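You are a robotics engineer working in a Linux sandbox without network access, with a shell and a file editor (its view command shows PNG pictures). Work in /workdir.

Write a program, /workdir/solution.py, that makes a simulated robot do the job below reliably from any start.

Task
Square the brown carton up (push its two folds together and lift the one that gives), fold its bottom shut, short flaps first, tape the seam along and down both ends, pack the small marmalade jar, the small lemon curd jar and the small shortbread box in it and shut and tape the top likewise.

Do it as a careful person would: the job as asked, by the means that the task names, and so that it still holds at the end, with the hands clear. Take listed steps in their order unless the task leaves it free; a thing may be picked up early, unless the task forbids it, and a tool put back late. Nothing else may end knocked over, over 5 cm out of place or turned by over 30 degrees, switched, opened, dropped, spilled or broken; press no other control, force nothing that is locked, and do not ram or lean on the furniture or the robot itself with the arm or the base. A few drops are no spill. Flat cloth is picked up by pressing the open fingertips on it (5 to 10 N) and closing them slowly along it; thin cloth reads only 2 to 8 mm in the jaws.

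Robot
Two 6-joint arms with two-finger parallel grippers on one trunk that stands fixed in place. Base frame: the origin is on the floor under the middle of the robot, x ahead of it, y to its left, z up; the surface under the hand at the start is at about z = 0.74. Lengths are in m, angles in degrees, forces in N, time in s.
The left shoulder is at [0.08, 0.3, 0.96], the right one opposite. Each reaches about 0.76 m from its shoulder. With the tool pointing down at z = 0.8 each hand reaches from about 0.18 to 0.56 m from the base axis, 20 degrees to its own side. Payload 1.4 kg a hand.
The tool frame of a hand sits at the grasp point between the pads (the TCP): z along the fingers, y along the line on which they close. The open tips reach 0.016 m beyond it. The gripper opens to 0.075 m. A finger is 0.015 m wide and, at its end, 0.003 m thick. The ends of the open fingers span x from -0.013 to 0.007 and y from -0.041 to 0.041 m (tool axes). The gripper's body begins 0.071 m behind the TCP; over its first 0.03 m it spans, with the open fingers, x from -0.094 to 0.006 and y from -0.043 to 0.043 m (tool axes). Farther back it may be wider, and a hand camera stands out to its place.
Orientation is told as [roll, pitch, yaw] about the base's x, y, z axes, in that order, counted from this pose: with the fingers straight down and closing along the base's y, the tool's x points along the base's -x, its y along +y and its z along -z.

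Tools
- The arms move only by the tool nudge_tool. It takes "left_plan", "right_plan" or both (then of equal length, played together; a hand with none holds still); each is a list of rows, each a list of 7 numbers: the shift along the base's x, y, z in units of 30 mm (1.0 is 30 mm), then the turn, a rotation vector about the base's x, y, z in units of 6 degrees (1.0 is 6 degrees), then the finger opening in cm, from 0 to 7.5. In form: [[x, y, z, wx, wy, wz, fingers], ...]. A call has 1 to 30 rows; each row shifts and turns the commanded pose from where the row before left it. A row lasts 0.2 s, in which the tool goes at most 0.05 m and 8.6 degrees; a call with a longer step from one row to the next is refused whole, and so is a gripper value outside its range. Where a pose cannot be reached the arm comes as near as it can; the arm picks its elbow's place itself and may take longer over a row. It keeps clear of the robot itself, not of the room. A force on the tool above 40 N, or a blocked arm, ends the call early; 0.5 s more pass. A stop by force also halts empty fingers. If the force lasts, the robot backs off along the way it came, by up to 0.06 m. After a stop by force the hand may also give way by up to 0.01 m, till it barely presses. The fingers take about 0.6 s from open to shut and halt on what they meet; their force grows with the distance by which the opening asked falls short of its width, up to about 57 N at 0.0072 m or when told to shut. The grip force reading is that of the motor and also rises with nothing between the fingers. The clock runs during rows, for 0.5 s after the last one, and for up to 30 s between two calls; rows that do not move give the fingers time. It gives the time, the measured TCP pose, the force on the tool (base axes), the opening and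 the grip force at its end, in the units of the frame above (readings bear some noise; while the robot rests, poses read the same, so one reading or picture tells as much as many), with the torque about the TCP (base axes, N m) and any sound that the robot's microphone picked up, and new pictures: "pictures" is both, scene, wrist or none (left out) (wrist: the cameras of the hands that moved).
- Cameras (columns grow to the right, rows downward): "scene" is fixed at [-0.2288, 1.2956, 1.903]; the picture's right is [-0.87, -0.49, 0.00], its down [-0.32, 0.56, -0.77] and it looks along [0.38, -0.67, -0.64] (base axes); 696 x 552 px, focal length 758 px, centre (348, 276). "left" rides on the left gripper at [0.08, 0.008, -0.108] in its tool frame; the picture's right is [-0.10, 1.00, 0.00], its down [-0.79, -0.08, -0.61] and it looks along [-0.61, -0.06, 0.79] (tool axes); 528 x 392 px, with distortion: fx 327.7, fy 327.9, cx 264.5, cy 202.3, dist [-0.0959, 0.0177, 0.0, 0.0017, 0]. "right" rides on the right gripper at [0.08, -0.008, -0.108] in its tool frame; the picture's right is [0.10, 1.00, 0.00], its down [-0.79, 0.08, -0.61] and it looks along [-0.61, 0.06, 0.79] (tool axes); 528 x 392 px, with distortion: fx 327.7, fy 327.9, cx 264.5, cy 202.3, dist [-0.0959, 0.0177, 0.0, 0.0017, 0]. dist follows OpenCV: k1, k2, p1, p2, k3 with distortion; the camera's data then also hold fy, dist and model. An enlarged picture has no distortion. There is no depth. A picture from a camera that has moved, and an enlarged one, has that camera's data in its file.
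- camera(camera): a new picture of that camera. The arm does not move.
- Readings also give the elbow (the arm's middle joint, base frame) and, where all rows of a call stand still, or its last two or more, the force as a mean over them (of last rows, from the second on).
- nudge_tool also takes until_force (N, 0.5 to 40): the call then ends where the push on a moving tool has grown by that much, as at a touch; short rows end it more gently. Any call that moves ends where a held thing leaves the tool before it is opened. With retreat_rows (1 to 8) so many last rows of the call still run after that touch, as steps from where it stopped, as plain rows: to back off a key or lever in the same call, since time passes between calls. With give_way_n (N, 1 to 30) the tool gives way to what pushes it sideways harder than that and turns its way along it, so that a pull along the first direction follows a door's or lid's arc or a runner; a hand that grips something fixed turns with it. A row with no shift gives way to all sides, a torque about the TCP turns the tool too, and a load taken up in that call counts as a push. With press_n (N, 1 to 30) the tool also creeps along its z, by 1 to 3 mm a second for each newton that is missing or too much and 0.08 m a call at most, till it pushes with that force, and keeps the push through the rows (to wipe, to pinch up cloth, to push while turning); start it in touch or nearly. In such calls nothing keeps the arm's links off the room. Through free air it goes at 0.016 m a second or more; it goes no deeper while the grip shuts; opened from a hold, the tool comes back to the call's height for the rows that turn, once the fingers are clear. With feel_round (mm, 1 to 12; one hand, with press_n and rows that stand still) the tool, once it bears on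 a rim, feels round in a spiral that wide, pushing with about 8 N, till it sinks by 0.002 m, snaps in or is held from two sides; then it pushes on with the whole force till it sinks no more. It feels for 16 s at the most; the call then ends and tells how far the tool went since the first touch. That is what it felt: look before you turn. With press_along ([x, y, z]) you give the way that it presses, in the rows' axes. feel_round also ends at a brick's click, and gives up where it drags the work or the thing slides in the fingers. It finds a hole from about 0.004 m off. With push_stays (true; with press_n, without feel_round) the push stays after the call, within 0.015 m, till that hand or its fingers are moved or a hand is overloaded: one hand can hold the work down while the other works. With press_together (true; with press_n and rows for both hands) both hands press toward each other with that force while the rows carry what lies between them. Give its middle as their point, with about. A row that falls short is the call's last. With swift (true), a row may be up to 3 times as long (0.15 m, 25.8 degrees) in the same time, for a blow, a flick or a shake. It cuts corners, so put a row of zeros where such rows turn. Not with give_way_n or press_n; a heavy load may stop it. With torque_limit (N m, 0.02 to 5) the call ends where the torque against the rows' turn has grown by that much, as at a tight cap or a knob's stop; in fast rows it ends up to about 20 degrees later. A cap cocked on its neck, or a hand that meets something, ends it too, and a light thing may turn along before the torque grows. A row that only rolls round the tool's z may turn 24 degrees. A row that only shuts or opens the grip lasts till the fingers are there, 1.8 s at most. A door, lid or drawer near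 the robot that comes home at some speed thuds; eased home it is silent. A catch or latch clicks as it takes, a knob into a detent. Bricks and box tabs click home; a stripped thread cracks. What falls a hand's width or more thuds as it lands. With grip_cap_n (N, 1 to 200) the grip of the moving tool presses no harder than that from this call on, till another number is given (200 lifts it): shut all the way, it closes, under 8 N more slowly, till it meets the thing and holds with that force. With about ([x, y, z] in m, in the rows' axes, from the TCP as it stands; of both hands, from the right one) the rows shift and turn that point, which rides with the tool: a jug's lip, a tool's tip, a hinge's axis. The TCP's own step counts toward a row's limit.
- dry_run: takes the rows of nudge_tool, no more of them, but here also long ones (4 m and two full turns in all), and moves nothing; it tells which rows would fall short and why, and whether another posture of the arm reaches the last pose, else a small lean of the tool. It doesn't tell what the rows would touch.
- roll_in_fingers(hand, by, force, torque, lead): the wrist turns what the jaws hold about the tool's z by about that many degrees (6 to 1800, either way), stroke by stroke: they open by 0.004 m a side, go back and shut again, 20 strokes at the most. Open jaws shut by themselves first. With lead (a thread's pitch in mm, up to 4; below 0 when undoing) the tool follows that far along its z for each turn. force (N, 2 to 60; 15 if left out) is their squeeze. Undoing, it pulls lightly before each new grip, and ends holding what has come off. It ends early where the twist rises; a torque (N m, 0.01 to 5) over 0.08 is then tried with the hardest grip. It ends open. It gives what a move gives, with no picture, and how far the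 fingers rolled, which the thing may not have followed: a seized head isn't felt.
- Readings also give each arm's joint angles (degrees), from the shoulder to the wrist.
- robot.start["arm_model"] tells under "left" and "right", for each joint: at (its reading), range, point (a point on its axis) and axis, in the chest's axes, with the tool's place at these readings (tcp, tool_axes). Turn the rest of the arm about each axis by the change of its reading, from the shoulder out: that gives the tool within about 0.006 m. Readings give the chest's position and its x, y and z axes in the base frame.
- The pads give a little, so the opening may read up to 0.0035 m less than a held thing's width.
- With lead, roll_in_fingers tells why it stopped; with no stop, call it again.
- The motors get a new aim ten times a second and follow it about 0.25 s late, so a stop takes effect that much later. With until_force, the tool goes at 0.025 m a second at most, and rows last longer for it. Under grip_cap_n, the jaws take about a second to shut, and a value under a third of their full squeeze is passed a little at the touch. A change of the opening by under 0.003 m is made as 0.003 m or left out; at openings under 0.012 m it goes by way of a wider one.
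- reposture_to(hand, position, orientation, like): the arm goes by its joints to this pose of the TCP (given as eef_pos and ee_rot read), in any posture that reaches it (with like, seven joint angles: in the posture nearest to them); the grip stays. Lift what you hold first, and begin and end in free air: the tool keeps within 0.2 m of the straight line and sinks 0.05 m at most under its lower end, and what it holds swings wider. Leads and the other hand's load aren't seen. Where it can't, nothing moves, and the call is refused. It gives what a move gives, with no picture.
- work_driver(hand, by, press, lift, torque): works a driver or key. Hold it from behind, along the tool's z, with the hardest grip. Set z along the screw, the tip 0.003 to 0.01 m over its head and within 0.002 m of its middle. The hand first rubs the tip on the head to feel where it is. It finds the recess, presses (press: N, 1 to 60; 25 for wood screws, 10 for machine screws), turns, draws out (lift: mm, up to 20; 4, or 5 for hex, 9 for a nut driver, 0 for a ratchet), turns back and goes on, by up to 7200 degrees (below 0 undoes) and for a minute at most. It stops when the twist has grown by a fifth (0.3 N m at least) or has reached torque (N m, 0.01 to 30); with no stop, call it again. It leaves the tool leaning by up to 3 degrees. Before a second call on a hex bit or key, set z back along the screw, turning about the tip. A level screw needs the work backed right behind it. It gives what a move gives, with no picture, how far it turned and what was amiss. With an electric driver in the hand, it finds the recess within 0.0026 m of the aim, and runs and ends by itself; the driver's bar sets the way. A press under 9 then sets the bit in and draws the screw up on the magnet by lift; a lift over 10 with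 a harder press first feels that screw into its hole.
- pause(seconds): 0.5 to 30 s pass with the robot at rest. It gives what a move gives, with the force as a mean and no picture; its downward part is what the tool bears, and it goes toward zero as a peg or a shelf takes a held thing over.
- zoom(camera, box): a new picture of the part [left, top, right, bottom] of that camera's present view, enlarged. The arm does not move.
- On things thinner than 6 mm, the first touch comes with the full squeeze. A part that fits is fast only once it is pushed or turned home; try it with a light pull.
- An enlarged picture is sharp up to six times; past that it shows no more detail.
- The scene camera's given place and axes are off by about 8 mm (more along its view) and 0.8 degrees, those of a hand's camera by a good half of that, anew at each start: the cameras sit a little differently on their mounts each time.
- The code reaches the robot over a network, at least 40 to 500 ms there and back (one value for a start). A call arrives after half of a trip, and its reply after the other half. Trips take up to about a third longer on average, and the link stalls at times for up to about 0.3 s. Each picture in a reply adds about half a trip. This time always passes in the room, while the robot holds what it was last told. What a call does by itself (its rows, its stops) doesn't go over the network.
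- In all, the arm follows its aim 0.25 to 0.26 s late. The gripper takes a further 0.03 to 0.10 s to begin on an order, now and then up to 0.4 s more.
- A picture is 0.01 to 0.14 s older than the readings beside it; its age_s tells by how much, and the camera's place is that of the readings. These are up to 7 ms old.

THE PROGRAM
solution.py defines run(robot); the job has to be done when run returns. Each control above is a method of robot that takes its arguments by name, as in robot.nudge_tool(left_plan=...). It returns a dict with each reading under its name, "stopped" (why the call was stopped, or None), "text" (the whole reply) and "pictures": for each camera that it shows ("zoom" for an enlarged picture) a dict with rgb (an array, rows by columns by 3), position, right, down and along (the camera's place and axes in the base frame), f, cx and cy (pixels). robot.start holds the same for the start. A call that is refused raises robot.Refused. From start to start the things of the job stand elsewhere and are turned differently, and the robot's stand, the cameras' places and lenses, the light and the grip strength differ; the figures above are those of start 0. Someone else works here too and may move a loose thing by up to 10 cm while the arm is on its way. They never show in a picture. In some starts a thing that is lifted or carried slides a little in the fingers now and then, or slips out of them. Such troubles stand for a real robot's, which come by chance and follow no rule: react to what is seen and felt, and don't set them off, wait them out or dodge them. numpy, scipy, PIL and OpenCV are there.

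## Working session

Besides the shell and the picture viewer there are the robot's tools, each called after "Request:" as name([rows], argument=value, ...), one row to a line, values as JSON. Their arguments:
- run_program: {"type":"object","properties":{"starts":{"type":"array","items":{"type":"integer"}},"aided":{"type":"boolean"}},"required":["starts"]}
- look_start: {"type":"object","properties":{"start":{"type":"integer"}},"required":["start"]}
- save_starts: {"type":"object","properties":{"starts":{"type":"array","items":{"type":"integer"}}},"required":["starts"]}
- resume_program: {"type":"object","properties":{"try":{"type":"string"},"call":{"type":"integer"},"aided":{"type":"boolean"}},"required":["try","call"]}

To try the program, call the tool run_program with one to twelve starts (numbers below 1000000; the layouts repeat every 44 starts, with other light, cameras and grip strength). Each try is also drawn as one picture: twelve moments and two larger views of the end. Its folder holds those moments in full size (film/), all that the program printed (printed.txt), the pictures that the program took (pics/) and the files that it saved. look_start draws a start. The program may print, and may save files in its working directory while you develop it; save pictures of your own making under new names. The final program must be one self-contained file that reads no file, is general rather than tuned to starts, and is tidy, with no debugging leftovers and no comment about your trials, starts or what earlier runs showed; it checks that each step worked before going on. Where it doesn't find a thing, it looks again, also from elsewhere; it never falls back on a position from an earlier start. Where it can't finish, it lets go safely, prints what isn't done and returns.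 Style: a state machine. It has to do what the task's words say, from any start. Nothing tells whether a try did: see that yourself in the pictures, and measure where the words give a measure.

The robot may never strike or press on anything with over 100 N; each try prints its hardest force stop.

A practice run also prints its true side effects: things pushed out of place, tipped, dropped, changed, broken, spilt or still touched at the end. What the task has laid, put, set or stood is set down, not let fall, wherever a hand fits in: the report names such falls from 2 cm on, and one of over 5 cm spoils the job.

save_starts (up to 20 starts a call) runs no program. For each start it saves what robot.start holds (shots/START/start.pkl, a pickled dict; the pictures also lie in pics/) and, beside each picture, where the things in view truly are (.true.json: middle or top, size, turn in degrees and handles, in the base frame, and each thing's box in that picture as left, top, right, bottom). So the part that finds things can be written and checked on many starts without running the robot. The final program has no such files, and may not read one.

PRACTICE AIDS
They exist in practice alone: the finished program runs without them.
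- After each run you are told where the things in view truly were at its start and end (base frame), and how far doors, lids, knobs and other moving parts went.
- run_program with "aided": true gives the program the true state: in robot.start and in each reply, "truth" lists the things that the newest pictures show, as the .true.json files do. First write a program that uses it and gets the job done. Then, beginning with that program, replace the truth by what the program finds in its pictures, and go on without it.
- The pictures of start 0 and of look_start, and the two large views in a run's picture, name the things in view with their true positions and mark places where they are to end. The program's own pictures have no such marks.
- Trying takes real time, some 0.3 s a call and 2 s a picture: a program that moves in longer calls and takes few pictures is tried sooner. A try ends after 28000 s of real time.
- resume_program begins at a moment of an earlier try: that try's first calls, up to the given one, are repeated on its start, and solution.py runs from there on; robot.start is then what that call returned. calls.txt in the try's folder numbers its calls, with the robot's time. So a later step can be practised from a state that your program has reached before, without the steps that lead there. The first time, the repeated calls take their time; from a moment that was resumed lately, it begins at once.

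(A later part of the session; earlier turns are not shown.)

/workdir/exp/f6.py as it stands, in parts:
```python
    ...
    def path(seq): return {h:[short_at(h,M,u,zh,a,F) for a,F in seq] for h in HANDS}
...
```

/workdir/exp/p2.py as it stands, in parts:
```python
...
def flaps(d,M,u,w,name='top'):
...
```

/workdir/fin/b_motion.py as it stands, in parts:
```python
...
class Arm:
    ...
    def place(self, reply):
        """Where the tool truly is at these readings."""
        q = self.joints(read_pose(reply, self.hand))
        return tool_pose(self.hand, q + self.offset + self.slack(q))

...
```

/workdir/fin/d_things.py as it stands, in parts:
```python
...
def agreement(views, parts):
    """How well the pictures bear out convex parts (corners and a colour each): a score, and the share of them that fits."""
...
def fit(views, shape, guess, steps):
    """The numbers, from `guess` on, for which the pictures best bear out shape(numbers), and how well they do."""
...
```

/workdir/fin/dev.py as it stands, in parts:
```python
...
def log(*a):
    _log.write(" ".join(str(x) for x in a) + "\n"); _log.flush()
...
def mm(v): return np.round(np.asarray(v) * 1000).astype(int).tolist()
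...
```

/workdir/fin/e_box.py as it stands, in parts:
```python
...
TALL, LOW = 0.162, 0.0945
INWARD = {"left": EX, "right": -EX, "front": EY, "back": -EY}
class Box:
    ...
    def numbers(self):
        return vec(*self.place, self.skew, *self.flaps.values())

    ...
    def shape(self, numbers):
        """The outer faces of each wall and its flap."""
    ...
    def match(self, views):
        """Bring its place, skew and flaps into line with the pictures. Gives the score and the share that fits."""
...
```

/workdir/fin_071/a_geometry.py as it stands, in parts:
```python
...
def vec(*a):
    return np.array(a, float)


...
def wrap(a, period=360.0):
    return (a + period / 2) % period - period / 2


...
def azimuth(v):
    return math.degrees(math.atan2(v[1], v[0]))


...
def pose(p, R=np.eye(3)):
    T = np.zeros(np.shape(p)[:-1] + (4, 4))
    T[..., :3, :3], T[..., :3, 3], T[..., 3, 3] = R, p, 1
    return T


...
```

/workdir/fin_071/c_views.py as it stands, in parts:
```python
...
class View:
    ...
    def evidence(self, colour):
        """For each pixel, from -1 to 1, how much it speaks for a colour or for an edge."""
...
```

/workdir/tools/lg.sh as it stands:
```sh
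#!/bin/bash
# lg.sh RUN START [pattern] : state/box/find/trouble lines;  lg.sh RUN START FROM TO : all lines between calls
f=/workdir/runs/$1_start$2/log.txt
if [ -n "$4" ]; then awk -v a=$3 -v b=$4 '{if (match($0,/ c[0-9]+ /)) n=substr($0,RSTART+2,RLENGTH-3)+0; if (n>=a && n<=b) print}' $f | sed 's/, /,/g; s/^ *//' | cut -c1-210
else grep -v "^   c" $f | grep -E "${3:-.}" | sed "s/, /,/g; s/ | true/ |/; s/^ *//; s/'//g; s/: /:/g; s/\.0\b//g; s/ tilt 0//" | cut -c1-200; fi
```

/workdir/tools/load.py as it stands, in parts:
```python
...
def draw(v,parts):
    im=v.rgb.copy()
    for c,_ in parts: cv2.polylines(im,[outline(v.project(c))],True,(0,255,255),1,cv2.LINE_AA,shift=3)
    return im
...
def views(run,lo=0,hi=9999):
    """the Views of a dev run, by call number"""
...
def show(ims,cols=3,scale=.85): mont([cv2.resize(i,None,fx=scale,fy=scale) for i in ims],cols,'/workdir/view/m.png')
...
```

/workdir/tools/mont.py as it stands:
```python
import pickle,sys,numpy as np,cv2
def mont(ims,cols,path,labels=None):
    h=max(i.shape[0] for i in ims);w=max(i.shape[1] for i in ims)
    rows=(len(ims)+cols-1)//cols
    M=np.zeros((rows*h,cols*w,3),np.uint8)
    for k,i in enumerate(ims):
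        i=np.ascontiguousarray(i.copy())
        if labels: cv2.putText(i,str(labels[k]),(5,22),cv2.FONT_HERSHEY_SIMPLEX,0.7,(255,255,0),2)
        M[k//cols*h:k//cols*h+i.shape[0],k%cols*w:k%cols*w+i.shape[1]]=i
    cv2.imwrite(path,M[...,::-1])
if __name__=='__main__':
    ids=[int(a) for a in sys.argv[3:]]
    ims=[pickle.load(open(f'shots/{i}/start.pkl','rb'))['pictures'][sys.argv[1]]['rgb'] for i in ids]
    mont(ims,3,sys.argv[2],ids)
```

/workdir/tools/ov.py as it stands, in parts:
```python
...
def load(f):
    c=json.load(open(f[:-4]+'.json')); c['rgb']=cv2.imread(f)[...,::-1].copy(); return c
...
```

```bash
cd /workdir; cat > /tmp/x.py <<'EOF'
import re,sys
for s in sys.argv[2:]:
    print('---',s)
    row=[]
    for l in open(f'/workdir/runs/{sys.argv[1]}_start{s}/log.txt'):
        m=re.match(r'  X (.*) wall (\S+) l (\S+) f (\S+) b (\S+) yaw (\S+) (\S+) \[(\d+), (-?\d+), \d+\] F (\S+) (\[.*?\]) (\[.*?\])',l)
        if m:
            tag,w,lf,f,b,yaw,tilt,x,y,F,ml,mr=m.groups()
            if 'start' in tag: print(' '.join(row)); row=[]; print(tag,end=': ')
            row.append(f"{'' if 'start' in tag else tag+':'}{float(w):.0f}/{lf}/y{y}/{float(yaw):.0f}")
    print(' '.join(row))
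EOF
python3 /tmp/x.py 073 10 34 6 1
```

```text
--- 10

along 0.005 start: 82/0.0/y115/-85 15:82/0.0/y115/-85 12:82/0.0/y115/-85 9:82/0.5/y114/-85 6:83/0.8/y112/-85 3:85/1.0/y110/-85 0:87/1.3/y107/-85 -3:89/1.6/y105/-85 -6:91/1.9/y102/-85 -9:93/2.2/y99/-85 -12:95/2.3/y97/-85 -15:97/2.6/y94/-85 -18:100/2.8/y91/-85 -21:102/3.1/y89/-85 -24:103/3.2/y86/-85 -27:105/3.4/y84/-85 -30:107/3.5/y82/-85 -33:109/3.7/y80/-85 back:84/1.5/y110/-85
along 0.045 start: 84/1.5/y110/-85 15:84/1.5/y110/-85 12:84/1.5/y111/-85 9:84/1.5/y111/-85 6:84/1.5/y111/-85 3:84/1.5/y111/-85 0:84/1.5/y111/-85 -3:84/1.5/y111/-85 -6:84/3.3/y109/-85 -9:84/4.5/y108/-85 -12:86/5.2/y106/-85 -15:89/6.2/y102/-85 -18:91/7.1/y99/-85 -21:94/8.0/y95/-85 -24:97/8.7/y90/-85 -27:99/9.3/y88/-85 -30:102/9.3/y85/-85 -33:103/9.4/y83/-85 back:84/1.4/y110/-85
along -0.03 start: 84/1.4/y110/-85 15:84/1.4/y110/-85 12:84/1.4/y110/-85 9:84/1.4/y110/-85 6:86/1.4/y108/-85 3:88/1.4/y106/-85 0:89/1.4/y104/-85 -3:90/1.4/y103/-85 -6:92/1.4/y101/-85 -9:94/1.4/y99/-85 -12:95/1.4/y97/-85 -15:97/1.4/y95/-85 -18:98/1.5/y93/-85 -21:100/1.6/y91/-85 -24:101/1.7/y90/-85 -27:102/1.8/y88/-85 -30:104/2.0/y87/-85 -33:105/2.1/y85/-85 back:84/1.5/y110/-85
--- 34

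along 0.045 start: 83/0.0/y116/-84 15:83/0.0/y116/-84 12:83/0.0/y116/-84 9:83/0.0/y116/-84 6:83/0.0/y116/-84 3:83/0.0/y116/-84 0:83/1.1/y115/-84 -3:83/2.7/y114/-84 -6:83/3.7/y114/-84 -9:83/5.4/y113/-84 -12:83/6.7/y112/-84 -15:83/8.3/y111/-84 -18:83/9.4/y110/-84 -21:83/11.3/y109/-84 -24:83/12.6/y108/-84 -27:83/14.0/y107/-84 -30:83/16.0/y106/-84 -33:83/19.0/y104/-84 back:83/5.8/y112/-84
along 0.025 start: 83/5.8/y112/-84 15:83/5.8/y112/-84 12:83/5.8/y112/-84 9:83/5.8/y112/-84 6:83/5.8/y112/-84 3:83/5.8/y112/-84 0:83/5.8/y112/-84 -3:83/6.0/y112/-84 -6:83/6.9/y111/-84 -9:83/8.2/y111/-84 -12:83/9.7/y110/-84 -15:83/11.3/y109/-84 -18:83/12.8/y108/-84 -21:83/14.4/y107/-84 -24:84/15.4/y105/-84 -27:85/16.8/y103/-84 -30:90/17.3/y96/-84 -33:91/18.4/y95/-84 back:92/6.5/y101/-84
along 0.005 start: 89/6.5/y104/-84 15:89/6.5/y104/-84 12:89/6.5/y104/-84 9:89/6.5/y104/-84 6:89/6.5/y104/-84 3:89/6.5/y104/-84 0:89/6.5/y104/-84 -3:89/6.5/y104/-84 -6:89/6.5/y104/-84 -9:89/6.5/y104/-84 -12:89/7.6/y104/-84 -15:89/9.0/y103/-84 -18:89/10.5/y102/-84 -21:90/11.8/y100/-84 -24:92/12.9/y97/-84 -27:95/12.8/y93/-84 -30:97/13.1/y91/-84 -33:99/13.5/y89/-84 back:99/6.4/y93/-84
--- 6

along 0.025 start: 81/0.0/y118/-85 15:81/0.0/y117/-85 12:81/0.0/y117/-85 9:81/0.6/y117/-85 6:81/2.0/y116/-85 3:83/2.5/y114/-85 0:85/3.0/y110/-85 -3:88/3.6/y107/-85 -6:89/4.0/y104/-85 -9:92/4.4/y101/-85 -12:94/5.0/y97/-85 -15:97/5.6/y94/-85 -18:99/6.2/y91/-85 -21:102/6.7/y87/-85 -24:104/6.8/y85/-85 -27:108/7.1/y80/-85 -30:111/7.2/y77/-85 -33:113/7.2/y75/-85 back:84/1.5/y113/-85
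along 0.005 start: 84/1.5/y113/-85 15:84/1.5/y113/-85 12:84/1.5/y113/-85 9:84/1.5/y113/-85 6:85/1.5/y111/-85 3:86/1.7/y109/-85 0:89/2.2/y106/-85 -3:90/2.5/y104/-85 -6:92/2.6/y102/-85 -9:94/3.0/y99/-85 -12:97/3.3/y96/-85 -15:99/3.6/y93/-85 -18:101/4.0/y90/-85 -21:103/4.1/y88/-85 -24:105/4.3/y86/-85 -27:107/4.6/y83/-85 -30:109/4.7/y81/-85 -33:111/4.9/y79/-85 back:84/1.5/y113/-85
along 0.045 start: 84/1.5/y113/-85 15:84/1.5/y113/-85 12:84/1.5/y113/-85 9:84/1.5/y113/-85 6:84/1.5/y113/-85 3:84/1.6/y113/-85 0:84/2.4/y112/-85 -3:84/3.5/y111/-85 -6:84/4.6/y111/-85 -9:84/5.9/y110/-85 -12:84/7.7/y109/-85 -15:84/8.9/y108/-85 -18:84/10.3/y107/-85 -21:84/12.0/y106/-85 -24:85/13.8/y104/-85 -27:85/15.8/y102/-85 -30:85/17.3/y101/-85 -33:85/20.2/y100/-85 back:85/6.4/y108/-85
--- 1

along -0.03 start: 79/0.0/y116/-85 15:84/0.3/y110/-85 12:84/0.4/y109/-85 9:86/0.6/y107/-85 6:87/0.7/y105/-85 3:89/0.8/y104/-85 0:90/0.9/y102/-85 -3:92/1.1/y100/-85 -6:94/1.3/y97/-85 -9:95/1.4/y96/-85 -12:96/1.5/y94/-85 -15:98/1.6/y92/-85 -18:100/1.8/y89/-85 -21:101/1.9/y88/-85 -24:102/1.9/y86/-85 -27:104/2.0/y84/-85 -30:106/2.1/y82/-85 -33:107/2.1/y81/-85 back:83/1.5/y109/-85
along 0.045 start: 83/1.5/y109/-85 15:83/1.5/y109/-85 12:83/1.5/y109/-85 9:83/1.5/y109/-85 6:83/1.5/y109/-85 3:83/1.6/y109/-85 0:83/2.0/y109/-85 -3:83/3.7/y108/-85 -6:83/5.2/y107/-85 -9:83/6.6/y106/-85 -12:84/7.8/y104/-85 -15:87/8.8/y100/-85 -18:88/9.9/y97/-85 -21:90/10.8/y95/-85 -24:92/11.9/y91/-85 -27:96/13.2/y85/-85 -30:99/14.2/y81/-85 -33:102/15.0/y78/-85 back:83/1.4/y108/-86
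along 0.025 start: 83/1.4/y108/-86 15:83/1.4/y108/-86 12:83/1.4/y108/-86 9:83/1.4/y108/-86 6:83/1.7/y108/-86 3:83/1.8/y108/-86 0:85/2.7/y105/-86 -3:87/3.2/y102/-86 -6:90/3.5/y99/-86 -9:92/3.9/y96/-86 -12:96/4.5/y91/-86 -15:98/5.0/y88/-86 -18:100/5.3/y85/-86 -21:103/5.6/y81/-86 -24:106/6.0/y78/-86 -27:108/6.0/y76/-86 -30:111/6.3/y72/-86 -33:113/6.6/y70/-86 back:84/1.4/y107/-86
```

```bash
cd /workdir; tools/lg.sh 072 4 200 236 | cut -c1-175 | grep -v BOX; ls runs/072_start4/film runs/072_start4/pics | tr '\n' ' ' | cut -c1-1500
```

```text
== c200 t355 real579 fold_right
c201 t360 travel:541<fold_right:1584 L[-2,0,6] a1 f[-2,-2,4] w50 
c202 t360 settle:552<travel:545 L[2,-2,3] a1 f[-3,-2,4] w50 
c203 t362 settle:552<travel:545 L[1,2,7] a1 f[6,-3,0] w50 
c204 t363 fold_right:1585<<module>:74 L[1,2,8] a2 f[-4,4,1] w50 
c205 t364 fingers:556<pinch:1517 L[2,1,11] a2 f[-5,5,1] w3 
c206 t368 fold_right:1590<<module>:74 L[10,3,10] a5 f[-7,-2,1] w3 
c207 t369 travel:541<look:1079 R[2,-5,-4] a3 f[5,3,6] w75 
c209 t372 travel:541<fold_right:1594 R[-7,1,-2] a1 f[-2,1,4] w0 
c210 t373 settle:552<travel:545 R[6,3,5] a2 f[-1,2,5] w0 
c211 t374 settle:552<travel:545 R[1,0,0] a0 f[-9,-2,-4] w0 
c212 t377 fold_right:1595<<module>:74 R[4,0,29] a3 f[-8,-14,16] w0 
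c213 t380 fold_right:1596<<module>:74 L[3,5,4] a3 f[0,3,10] w3 
c214 t382 fold_right:1597<<module>:74 R[2,3,1] a0 f[4,4,3] w0 
c215 t384 fold_right:1600<<module>:74 L[-1,2,4] a2 f[0,3,11] w3 
c216 t386 travel:541<look:1079 R[3,5,3] a1 f[2,-2,-4] w75 
== c217 t386 real633 fold_long
c218 t389 travel:541<fold_long:1609 R[-2,-2,-3] a2 f[0,2,4] w0 
c219 t390 settle:552<travel:545 R[3,5,4] a3 f[-2,1,4] w0 
c220 t391 settle:552<travel:545 R[0,-2,-2] a1 f[-6,0,-4] w0 
c221 t395 fold_long:1617<<module>:74 L[10,14,2] a6 f[0,2,10] w3 R[-31,-16,-31] a9 f[-2,-2,9] w0 
c222 t396 fold_long:1621<<module>:74 L[15,13,8] a6 f[3,1,-8] w3 
c223 t397 unpinch:1523<fold_long:1622 L[15,13,8] a6 f[3,2,-6] w3 
c224 t399 fingers:556<unpinch:1524 L[8,10,5] a3 f[2,0,-6] w30 
c225 t400 fold_long:1623<<module>:74 L[3,-1,10] a3 f[5,-4,-1] w30 
c226 t403 travel:541<fold_long:1625 L[4,0,4] a2 f[-6,4,-4] w46 
c227 t404 fold_long:1626<<module>:74 L[2,2,4] a1 f[0,3,2] w46 
c228 t405 settle:552<fold_long:1627 L[5,-2,6] a2 f[0,1,4] w46 
c229 t408 fold_long:1632<<module>:74 L[-51,45,-70] a19 f[7,-3,1] w46 R[-13,-18,-37] a7 f[2,2,2] w0 
c230 t410 fold_long:1635<<module>:74 R[4,-1,-2] a1 f[1,2,-6] w0 
c231 t412 fold_long:1636<<module>:74 L[-40,43,-53] a15 f[-6,6,0] w46 
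c232 t415 travel:541<look:1079 R[1,1,1] a1 f[2,-1,-4] w75 
c234 t417 travel:541<look:1079 R[3,-6,0] a3 f[2,1,5] w75 
!! TROUBLE fold_long the long flaps are not both down ['fold_long:1640']
== end 689
runs/072_start4/film: 00_0s.png 01_28s.png 02_51s.png 03_82s.png 04_102s.png 05_129s.png 06_156s.png 07_197s.png 08_234s.png 09_292s.png 10_347s.png 11_417s.png  runs/072_start4/pics: 000_left.json 000_left.png 000_right.json 000_right.png 000_scene.json 000_scene.png 002_left.json 002_left.png 003_right.json 003_right.png 006_left.json 006_left.png 007_right.json 007_right.png 009_left.json 009_left.png 010_right.json 010_right.png 013_left.json 013_left.png 014_right.json 014_right.png 016_left.json 016_left.png 017_right.json 017_right.png 020_left.json 020_left.png 021_right.json 021_right.png 023_left.json 023_left.png 024_right.json 024_right.png 027_left.json 027_left.png 028_right.json 028_right.png 030_left.json 030_left.png 031_right.json 031_right.png 034_left.json 034_left.png 035_right.json 035_right.png 039_right.json 039_right.png 054_right.json 054_right.png 057_left.json 057_left.png 058_right.json 058_right.png 063_right.json 063_right.png 077_left.json 077_left.png 078_right.json 078_right.png 088_left.json 088_left.png 089_right.json 089_right.png 090_left.json 090_left.png 091_right.json 091_right.png 114_left.json 114_left.png 115_right.json 115_right.png 116_left.json 116_left.png 117_right.json 117_right.png 128_left.json 128_left.png 139_left.json 139_left.png 140_right.json 140_right.png 150_left.json 150_left.png 151_right.json 151_right.png 156_left.json 156_left.png 157_right.json 157_right.png 166_left.json 166_left.png 167_right.json 167_right.p
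```

```bash
cd /workdir; cat tools/load.py | cut -c1-220
```

```text
import glob,pickle,sys,os,time,json
src=''.join(open(f).read() for f in sorted(glob.glob('/workdir/fin/[a-z]_*.py')))
exec(compile(src,'fin','exec'),globals())
np.set_printoptions(precision=3,suppress=True,linewidth=200); cv2.setNumThreads(1)
def log(*a): print(*a)
def mm(v): return np.round(np.asarray(v)*1000).astype(int)
sys.path.insert(0,'/workdir/tools')
from mont import mont
def survey(n,run='069',cal=True):
    d=glob.glob(f'/workdir/runs/{run}_start{n}')[0]; D=pickle.load(open(d+'/survey.pkl','rb')); start=pickle.load(open(f'/workdir/shots/{n}/start.pkl','rb'))
    arms={h:Arm(h,start) for h in HANDS}; V=[]
    fs=sorted(f for f in glob.glob(d+'/pics/*.png') if '/000_' not in f)
    V+=[View(arms[h],arms[OTHER[h]],start['pictures'][h]) for h in HANDS]
    for k in range(0,len(D['data']),2):
        for h,way,c in D['data'][k:k+2]: arms[h].way=way; arms[h].q=arms[h].joints(camera_pose(c)@inv(arms[h].mount))
        for (h,way,c),f in zip(D['data'][k:k+2],fs[k:k+2]):
            assert h in f; V.append(View(arms[h],arms[OTHER[h]],dict(c,rgb=cv2.imread(f)[...,::-1].copy())))
    pts=None
    if cal:
        f=f'/tmp/cal{run}_{n}.pkl'
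        if cal=='new' or not os.path.exists(f):
            pts=calibrate(arms,V); pickle.dump((pts,[v.q for v in V],{h:(a.offset,a.mount_error) for h,a in arms.items()}),open(f,'wb'))
        pts,qs,c=pickle.load(open(f,'rb'))
        for h in HANDS: arms[h].offset,arms[h].mount_error=c[h]
        for v,q in zip(V,qs): v.q=q; v.locate()
    return arms,V,D['truth'],pts
def fr(t): return on_table(*t['centre'][:2],t.get('yaw',0))
def tint(arms,V):
    for a in arms.values():
        P=GRID[60:120,80:240]+EZ*TABLE
        H=np.vstack([v.sample(v.hues(),P)[v.sample(v.free,P)>0] for v in V if v.arm is a]); a.tint=a.tint+np.median(H[np.abs(H).max(1)<.15],0)
def true_poses(tr,n):
    c=tr.get('brown carton') or [t for f in glob.glob(f'/workdir/shots/{n}/pics/*.true.json') for t in json.load(open(f))['things'] if t['name']=='brown carton']
    if isinstance(c,list): c=c[0] if c else None
    a,b=np.array(tr['brown carton left wall']['centre']),np.array(tr['brown carton back wall']['centre']); u=unit((b-a)*LEVEL)
    C=(a+b)/2+u*.015
    return {'carton':on_table(C[0],C[1],azimuth(u)),'gun':fr(tr['red tape gun']),'short':fr(tr['small shortbread box']),'marm':fr(tr['small marmalade jar']),'lemon':fr(tr['small lemon curd jar'])}
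def draw(v,parts):
    im=v.rgb.copy()
    for c,_ in parts: cv2.polylines(im,[outline(v.project(c))],True,(0,255,255),1,cv2.LINE_AA,shift=3)
    return im
import types
_m=types.ModuleType('sol'); sys.modules['sol']=_m
for _c in (Arm,Thing,Box,View): setattr(_m,_c.__name__,_c)
def views(run,lo=0,hi=9999):
    """the Views of a dev run, by call number"""
    d=f'/workdir/runs/{run}'; S=pickle.load(open(d+'/shots.pkl','rb')); fs=sorted((f for f in glob.glob(d+'/pics/*.png') if '/000_' not in f and 'zoom' not in f and 'scene' not in f),key=lambda f:int(os.path.basename(f).
    out={}
    for (n,h,P,K,q,free,tint_),f in zip(S,fs):
        if not lo<=n<=hi: continue
        assert h in f; v=View.__new__(View); v.rgb=cv2.undistort(cv2.imread(f)[...,::-1].copy(),K,np.array([-0.0959,0.0177,0,0.0017,0]) if 0 else np.array(_dist(f),float))
        v.pose,v.lens,v.q,v.maps,v.n,v.hand=P,K,q,{},n,h; v.free=np.unpackbits(free).reshape(v.rgb.shape[:2]); v.arm=types.SimpleNamespace(tint=tint_,hand=h); out[n]=v
    return out
def _dist(f):
    j=json.load(open(f[:-4]+'.json')); return j.get('dist') or j['camera']['dist']
def job(run,call):
    class R: Refused=KeyError
    r=R(); r.start=pickle.load(open('/workdir/shots/1/start.pkl','rb')); J=Job(r); J.__dict__.update(pickle.load(open(f'/workdir/runs/{run}/st_{call}.pkl','rb'))); return J
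def boxat(run,call): return pickle.load(open(f'/workdir/runs/{run}/box_{call}.pkl','rb'))
def show(ims,cols=3,scale=.85): mont([cv2.resize(i,None,fx=scale,fy=scale) for i in ims],cols,'/workdir/view/m.png')
def flatten(v,T,xs=(-.16,.16),ys=(-.08,.08),res=.0007):
    """the top of a box with frame T, ends folded out, as seen in view v"""
    X,Y=np.meshgrid(np.arange(*xs,res),np.arange(ys[1],ys[0],-res)); e=LONG+.003
    P=np.stack([np.clip(X,-e,e),Y,.002-np.maximum(np.abs(X)-e,0)],-1)
    return cv2.remap(v.rgb,np.float32(v.project(apply(T,P))),None,cv2.INTER_CUBIC)
```

```bash
cd /workdir; cat > tools/flapdata.py <<'EOF'
exec(open('/workdir/tools/load.py').read())
def cases(runs):
    for run in runs:
        V=None
        for f in sorted(glob.glob(f'/workdir/runs/{run}/box_*.pkl'),key=lambda f:int(f.split('_')[-1][:-4])):
            n=int(f.split('_')[-1][:-4]); D=pickle.load(open(f,'rb')); b=D['box']; T=D['truth']
            if b.lying or 'carton' not in T: continue
            V=V or views(run)
            vs=[V[k] for k in (n-1,n) if k in V]
            if not vs: continue
            end='bottom' if b.depth==TALL else 'top'
            try: fl=[T[f'carton {s} {end} flap']['now'] for s in INWARD]
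            except KeyError: continue
            c,bk=vec(*T['carton']['centre']),vec(*T['carton back wall']['centre']); yaw=azimuth(bk-c)-90
            if abs(wrap(yaw-b.place[2]))>90: fl=[fl[i] for i in (1,0,3,2)]
            yield run,n,D['exp'],b,vs,np.array(fl),(c+bk)/2
if __name__=='__main__':
    out=[]; A=np.r_[-36:121:6,150]
    for run,n,e,b,vs,fl,M in cases([os.path.basename(d) for d in sorted(glob.glob('/workdir/runs/07[12]_start*'))]):
        x=b.numbers(); x[4:]=fl
        x,_=fit(vs,b.shape,x,(.006,.006,3,4,0,0,0,0))
        S=np.array([[agreement(vs,b.shape(np.where(np.arange(8)==i,a,x)))[0] for a in A] for i in range(4,8)])
        out.append((run,n,len(vs),fl,S))
    pickle.dump((A,out),open('/tmp/flaps.pkl','wb'))
EOF
timeout 500 python3 tools/flapdata.py; python3 - <<'EOF'
import pickle,numpy as np
A,out=pickle.load(open('/tmp/flaps.pkl','rb')); print(len(out))
for i,name in enumerate('lrfb'):
    for lo,hi in ((-9,9),(15,65),(66,160)):
        rows=[]
        for run,n,k,fl,S in out:
            if lo<=fl[i]<=hi:
                s=S[i]; t=s[np.abs(A-min(fl[i],150))<=7].max() if fl[i]<125 else s[-1]
                far=np.abs(A-fl[i])>20
                if fl[i]>80: far&=A<70
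                j=np.argmax(np.where(far,s-2*np.abs(A-fl[i]),-1e9))
                rows.append(((s[j]-t)/abs(A[j]-fl[i]), [t-s[np.abs(A-a)<=7].max() for a in (0,48,90)],f'{run[:3]}.{run[9:]}.{n}:{fl[i]:.0f}>{A[j]}'))
        if not rows: continue
        r=np.array([x[0] for x in rows]); m=np.array([x[1] for x in rows])
        print(name,(lo,hi),len(rows),'false gain/deg top:',[f'{x[0]:.1f} {x[2]}' for x in sorted(rows,key=lambda x:-x[0])[:3]],'| true minus 0/48/90 min',m.min(0).round(),'med',np.median(m,0).round())
EOF
```

```text
95
l (-9, 9) 55 false gain/deg top: ['14.8 071.1.315:0>54', '-0.7 072.34.132:1>54', '-0.9 072.34.174:1>42'] | true minus 0/48/90 min [   0. -797. -622.] med [   0. 1642. 2148.]
l (15, 65) 3 false gain/deg top: ['-8.9 071.1.134:49>72', '-10.0 071.6.139:50>72', '-28.3 072.4.116:43>66'] | true minus 0/48/90 min [1454.    0.  234.] med [1662.    0.  249.]
l (66, 160) 37 false gain/deg top: ['1.1 072.4.235:117>12', '1.1 071.1.143:109>48', '0.7 072.4.185:100>48'] | true minus 0/48/90 min [-86. -66. -59.] med [2401.  195.    0.]
r (-9, 9) 68 false gain/deg top: ['-2.2 072.4.161:-0>24', '-2.8 071.6.155:0>24', '-3.2 071.1.149:-0>24'] | true minus 0/48/90 min [ 0. 44. 33.] med [   0. 2321. 2747.]
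r (15, 65) 2 false gain/deg top: ['-0.7 072.4.185:60>36', '-3.1 072.4.208:54>30'] | true minus 0/48/90 min [ 5. -1. 57.] med [50. -0. 70.]
r (66, 160) 25 false gain/deg top: ['3.8 072.4.192:77>0', '1.5 072.4.170:86>36', '0.5 071.1.174:90>6'] | true minus 0/48/90 min [-291.   -4.  -14.] med [2930.  245.    0.]
f (-9, 9) 78 false gain/deg top: ['48.0 071.1.315:0>30', '39.6 072.4.192:-1>-24', '39.2 071.1.307:0>42'] | true minus 0/48/90 min [ -105. -1638. -1372.] med [  0. 187. 118.]
f (66, 160) 17 false gain/deg top: ['-0.4 071.1.237:90>-6', '-0.4 071.6.247:89>-6', '-1.7 071.6.230:89>6'] | true minus 0/48/90 min [ 43. 236.   0.] med [1171.  890.    0.]
b (-9, 9) 70 false gain/deg top: ['8.9 072.4.185:8>-36', '5.9 072.4.105:1>-24', '5.1 072.20.189:1>-24'] | true minus 0/48/90 min [-436. 1500. 1996.] med [   0. 4975. 6390.]
b (15, 65) 8 false gain/deg top: ['10.4 072.4.235:22>48', '-23.6 071.1.158:44>96', '-28.3 072.4.217:46>90'] | true minus 0/48/90 min [ 142. -272.  137.] med [1848.    0. 1244.]
b (66, 160) 17 false gain/deg top: ['0.9 071.1.220:90>48', '0.6 071.6.247:90>36', '-0.0 071.1.237:90>36'] | true minus 0/48/90 min [1369.  -36.    0.] med [7180.  285.    0.]
```

```bash
cd /workdir; cat > /tmp/v.py <<'EOF'
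exec(open('/workdir/tools/flapdata.py').read().split("if __name__")[0])
ims=[]
for run,n,e,b,vs,fl,M in cases(['071_start1','072_start4']):
    if (run,n) in (('071_start1',307),('071_start1',315),('072_start4',105),('072_start4',170)):
        x=b.numbers(); x[4:]=fl; v=vs[-1]
        ims+=[draw(v,b.shape(x)), cv2.cvtColor(np.uint8(127+127*v.evidence('card')),cv2.COLOR_GRAY2RGB)]
show(ims,4,.65)
EOF
python3 /tmp/v.py
```

```text
(no output)
```

View /workdir/view/m.png

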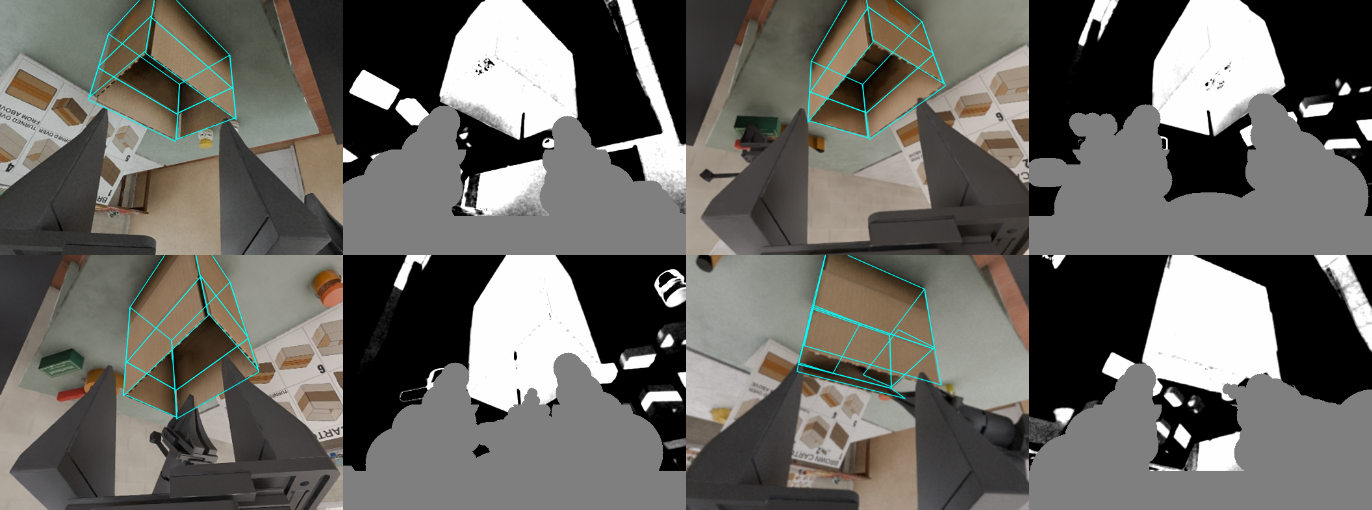

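```bash
cd /workdir; cat > /tmp/v.py <<'EOF'
exec(open('/workdir/tools/flapdata.py').read().split("if __name__")[0])
ims=[]
for run,n,e,b,vs,fl,M in cases(['071_start1']):
    if n in (307,315):
        x=b.numbers(); x[4:]=fl
        for v in vs:
            print(n,v.hand,[int(agreement([v],b.shape(np.where(np.arange(8)==6,a,x)))[0]) for a in (-12,0,12,24,42,60,90)])
        v=vs[0]; x[6]=42
        ims+=[draw(v,b.shape(x)), cv2.cvtColor(np.uint8(127+127*v.evidence('card')),cv2.COLOR_GRAY2RGB)]
show(ims,4,.65)
EOF
python3 /tmp/v.py; grep -n "COLOURS = " -A12 fin/c_views.py | cut -c1-200
```

```text
307 left [25073, 26737, 27777, 28565, 28989, 28954, 28538]
307 right [27206, 28936, 29353, 29316, 29289, 29288, 29345]
315 left [26249, 27932, 28801, 29499, 29830, 29815, 29425]
18:COLOURS = {"table": ((-0.045, -0.07), (0.035, 0.06), 0.02, -1), "card": ((0.13, -0.9), (0.62, -0.08), 0.06, -1),
19-           "green": ((-2, -2), (-0.13, 0.3), 0.08, -1), "printed green": ((-2, -2), (-0.1, 0.3), 0.08, -0.3),
20-           "orange": ((0.22, -2), (2, 0.1), 0.08, -1), "marmalade": ((0.3, -2), (2, 0.1), 0.08, -0.2),
21-           "yellow": ((0.03, -3), (0.4, -0.2), 0.06, -1), "curd": ((0.0, -3), (0.35, -0.35), 0.06, -0.2),
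22-           "red": ((0.4, -0.45), (3, 0.3), 0.1, -1), "amber": ((0.22, -3), (1.0, -0.15), 0.1, -1)}
23-
24-
25-class View:
26-    """A picture from a hand's camera, freed of distortion, with where it was taken and which part of it the arms leave free."""
27-
28-    def __init__(self, arm, other, shot):
29-        self.arm = arm
30-        self.lens = np.array([[shot["f"], 0, shot["cx"] - 0.5], [0, shot.get("fy", shot["f"]), shot["cy"] - 0.5], [0, 0, 1]])
```

View /workdir/view/m.png

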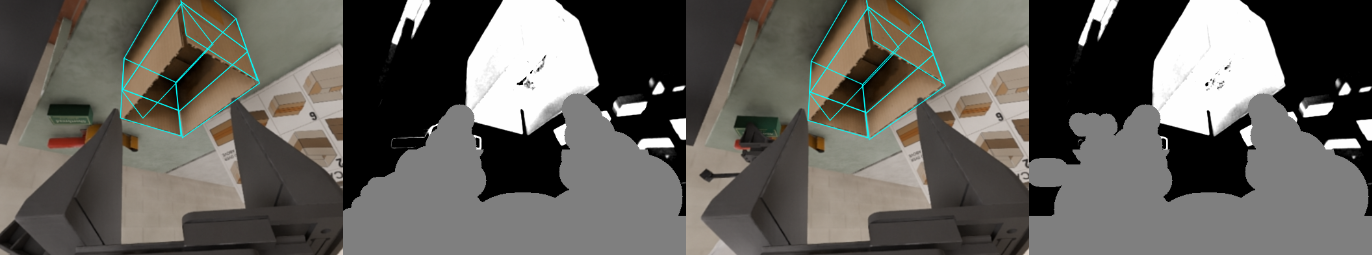

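```bash
cd /workdir; cat > /tmp/v.py <<'EOF'
exec(open('/workdir/tools/flapdata.py').read().split("if __name__")[0])
ims=[]
for run,n,e,b,vs,fl,M in cases(['071_start1']):
    if n in (307,):
        x=b.numbers(); x[4:]=fl; v=vs[0]; print(x, mm(M), v.pose[:3,3], v.hand, [w.n for w in vs])
        ims+=[i[:230,140:440][::-1,::-1].copy() for i in (v.rgb,draw(v,b.shape(x)))]
show(ims,2,2.2)
EOF
python3 /tmp/v.py
```

```text
[  0.376   0.01  -83.8     2.5     0.     -0.      0.2    -2.6  ] [375   8 788] [0.158 0.217 1.128] left [306, 307]
```

View /workdir/view/m.png

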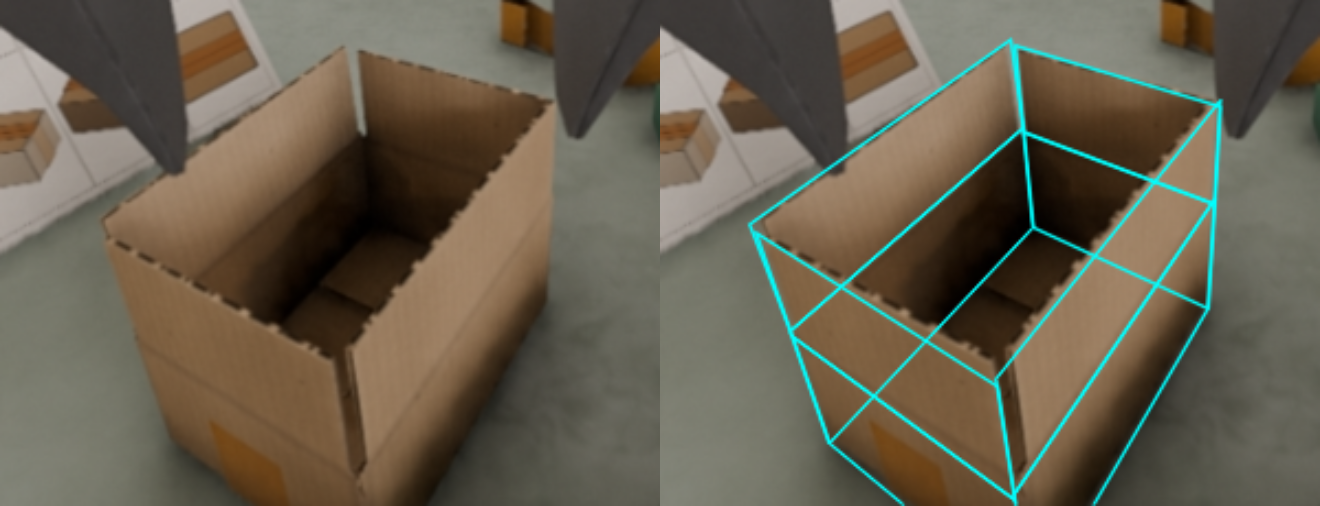

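```bash
cd /workdir; tools/lg.sh 072 4 34 58 | cut -c1-165 | grep -v settle; echo; tools/lg.sh 073 1 | grep -B3 -A6 TROUBLE | cut -c1-165;  tools/lg.sh 073 6 | grep -B1 -A3 TROUBLE | cut -c1-165; grep -h TEXT runs/07[23]*/log.txt | cut -c1-330; grep -h "fold_long:16" runs/071*/log.txt | grep -E "R\[.*L\[|L\[.*R\[" | cut -c1-140
```

```text
c34 t51 lift:1194<lift:1419 R[0,2,1] a1 f[1,2,3] w75 
c37 t54 fingers:556<lift:1196 R[-4,-1,1] a1 f[2,1,3] w22 
c38 t56 lift:1203<lift:1419 R[-3,0,-1] a1 f[0,0,-9] w22 
TEXT stopped in row 9 (right hand): the held thing left the tool; the commanded pose is now the measured one
c39 t59 travel:541<set_down:1222 R[-1,0,0] a0 f[1,0,0] w0 stopped in row 9 (right hand): the held thing left the tool; the commanded pose is now the measured one
!! TROUBLE make_room stopped in row 9 (right hand): the held thing left the tool ['make_room:1416','shift:1240','set_down:1222','travel:541']
c40 t60 unpinch:1523<put_by:1836 R[0,0,0] a0 f[-2,0,-1] w0 
c41 t62 fingers:556<unpinch:1524 R[0,0,0] a0 f[-2,1,0] w60 
c42 t65 travel:541<withdraw:1842 R[-1,-1,0] a1 f[-1,-2,-5] w60 
c43 t66 travel:541<withdraw:1842 L[1,1,-2] a0 f[1,0,0] w75 
== c43 t66 real127 find_slipped
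c44 t67 travel:541<look:1079 R[2,0,3] a1 f[-7,1,-4] w75 
c46 t73 travel:541<look:1079 R[0,3,3] a1 f[-5,0,-3] w75 L[-12,2,3] a2 f[-7,15,-4] w75 
FIND c48 tape gun [365,-424] -> [378,-403] 57 share 0.89 | true [391,-397,769] 57.0 0
== c48 t73 real140 make_room
!! TROUBLE make_room the right hand finds no free way ['make_room:1416','shift:1239','lift:1419','lift:1186']
c49 t76 travel:541<withdraw:1842 R[-2,1,-2] a1 f[8,-3,2] w75 
c50 t82 travel:541<withdraw:1842 L[0,-1,-3] a1 f[7,2,2] w75 
== c50 t82 real151 make_room
c51 t84 travel:541<lift:1186 R[-2,5,-2] a1 f[0,-1,4] w75 
FIND c52 shortbread box [331,-200] -> [330,-196] -22 share 0.75 | true [340,-199,760] 159.0 0
c53 t86 lift:1194<lift:1419 R[-2,3,2] a1 f[0,0,4] w75 
c55 t90 fingers:556<lift:1196 R[3,-1,-1] a1 f[2,2,6] w49 
c56 t91 lift:1203<lift:1419 R[2,-1,-3] a1 f[-1,0,-6] w49 
c57 t94 travel:541<set_down:1222 R[0,-1,0] a1 f[7,2,-3] w49 
c58 t95 set_down:1225<shift:1240 R[-2,-4,4] a2 f[-2,1,11] w49 

== c66 t90 real137 make_room
FIND c68 lemon curd jar [567,192] -> [573,194] 0 share 0.62 | [566,194,771] -45 0
TEXT stopped in row 2 (left hand):the held thing left the tool; the commanded pose is now the measured one
!! TROUBLE make_room stopped in row 2 (left hand):the held thing left the tool [make_room:1416,shift:1239,lift:1419,lift:1203]
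== c77 t108 real160 find_slipped
FIND c79 lemon curd jar [570,194] -> [572,192] 0 share 0.5 | [566,194,771] -46 0
== c79 t110 real164 make_room
FIND c81 lemon curd jar [572,192] -> [554,194] 0 share 0.89 | [566,194,771] -46 0
== c91 t127 real185 drag_flat
FIND c94 carton [407,-87] -> [409,-77] -84 share 0.96 | [401,-12,742] -84 0
FIND c55 shortbread box [449,-166] -> [447,-169] -6 share 0.83 | [450,-167,760] -5 0
!! TROUBLE make_room the shortbread box is not held right [make_room:1416,shift:1239,lift:1419,lift:1199]
== c62 t88 real132 make_room
FIND c66 shortbread box [447,-169] -> [396,-200] -9 share 0.8 | [399,-203,760] -9 0
!! TROUBLE make_room the shortbread box has been moved [make_room:1416,shift:1239,lift:1419,lift:1190]
== c68 t96 real144 make_room
FIND c70 shortbread box [396,-200] -> [393,-201] -10 share 0.83 | [399,-203,760] -9 0
== c80 t113 real170 make_room
   TEXT stopped in row 9 (right hand): the held thing left the tool; the commanded pose is now the measured one
   TEXT stopped in row 2 (left hand): the held thing left the tool; the commanded pose is now the measured one
   c162 t253 fold_long:1600<<module>:74 L[2, 4, -3] a2 f[4, -2, 5] w3 R[-3, 2, -3] a2 f[-1, 2, 14] w0 
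   c170 t266 fold_long:1615<<module>:74 L[-3, 1, -3] a1 f[3, 0, 17] w46 R[6, 2, -2] a2 f[2, 0, 10] w0 
   c164 t253 fold_long:1600<<module>:74 L[-3, 1, -4] a1 f[4, 0, 5] w2 R[-1, -1, -4] a1 f[0, 1, 13] w0 
   c172 t265 fold_long:1615<<module>:74 L[-5, 1, -2] a2 f[3, 0, 16] w45 R[8, 1, -3] a3 f[-1, 0, 8] w0 
```

```bash
cd /workdir; tools/lg.sh 073 1 68 86 | cut -c1-130 | grep -v settle; grep -h -A6 "FIND.*jar" runs/07[123]*/log.txt | grep -E "FIND.*jar|fingers.*lift" | awk '/FIND/{gsub(/[\[\],]/,""); n=split($0,a," "); for(i=1;i<=n;i++){if(a[i]=="->")p=i; if(a[i]=="true")q=i}; printf "\n%d %d sh%s ", a[p+1]-a[q+1], a[p+2]-a[q+2], a[p+5]} /fingers/{printf "%s", $NF}' | tr '\n' ';'
```

```text
FIND c68 lemon curd jar [567,192] -> [573,194] 0 share 0.62 | true [566,194,771] -45.0 0
c69 t94 lift:1194<lift:1419 L[-6,1,-3] a2 f[-13,2,0] w75 
c72 t98 fingers:556<lift:1196 L[-1,0,-7] a1 f[3,-2,0] w50 
TEXT stopped in row 2 (left hand): the held thing left the tool; the commanded pose is now the measured one
c73 t100 lift:1203<lift:1419 L[0,1,0] a0 f[1,0,1] w4 stopped in row 2 (left hand): the held thing left the tool; the commanded pos
!! TROUBLE make_room stopped in row 2 (left hand): the held thing left the tool ['make_room:1416','shift:1239','lift:1419','lift:1
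c74 t102 travel:541<withdraw:1842 R[-3,4,-1] a1 f[1,1,-4] w75 
c75 t104 unpinch:1523<put_by:1836 L[-1,0,0] a0 f[2,0,1] w0 
c76 t105 fingers:556<unpinch:1524 L[-1,0,0] a0 f[1,0,0] w60 
c77 t108 travel:541<withdraw:1842 L[-4,-1,-3] a1 f[6,0,2] w60 
== c77 t108 real160 find_slipped
c78 t110 travel:541<look:1079 L[-6,-2,-5] a2 f[-9,2,-6] w74 
FIND c79 lemon curd jar [570,194] -> [572,192] 0 share 0.5 | true [566,194,771] -46.0 0
== c79 t110 real164 make_room
c80 t113 travel:541<lift:1186 L[2,-1,-1] a0 f[-16,4,-2] w74 
FIND c81 lemon curd jar [572,192] -> [554,194] 0 share 0.89 | true [566,194,771] -46.0 0
c82 t115 lift:1194<lift:1419 L[5,-2,16] a2 f[-1,-1,3] w74 
c85 t119 fingers:556<lift:1196 L[-3,1,-5] a1 f[-7,0,1] w42 
c86 t120 lift:1203<lift:1419 L[-4,2,-16] a2 f[1,-1,-6] w42 
;7 -1 sh0.75 w44;6 1 sh0.64 w43;8 -2 sh0.63 w43;-2 3 sh0.82 w45w75;-2 2 sh0.83 w43;-10 4 sh0.61 w43;0 -4 sh0.72 w0w75;-1 7 sh0.92 w43;-8 1 sh0.71 w43;8 -1 sh0.76 w43;7 0 sh0.62 w50;6 -2 sh0.5 ;-12 0 sh0.89 w42;-7 1 sh0.71 w43;-3 3 sh0.82 w43;-11 4 sh0.59 w43
```

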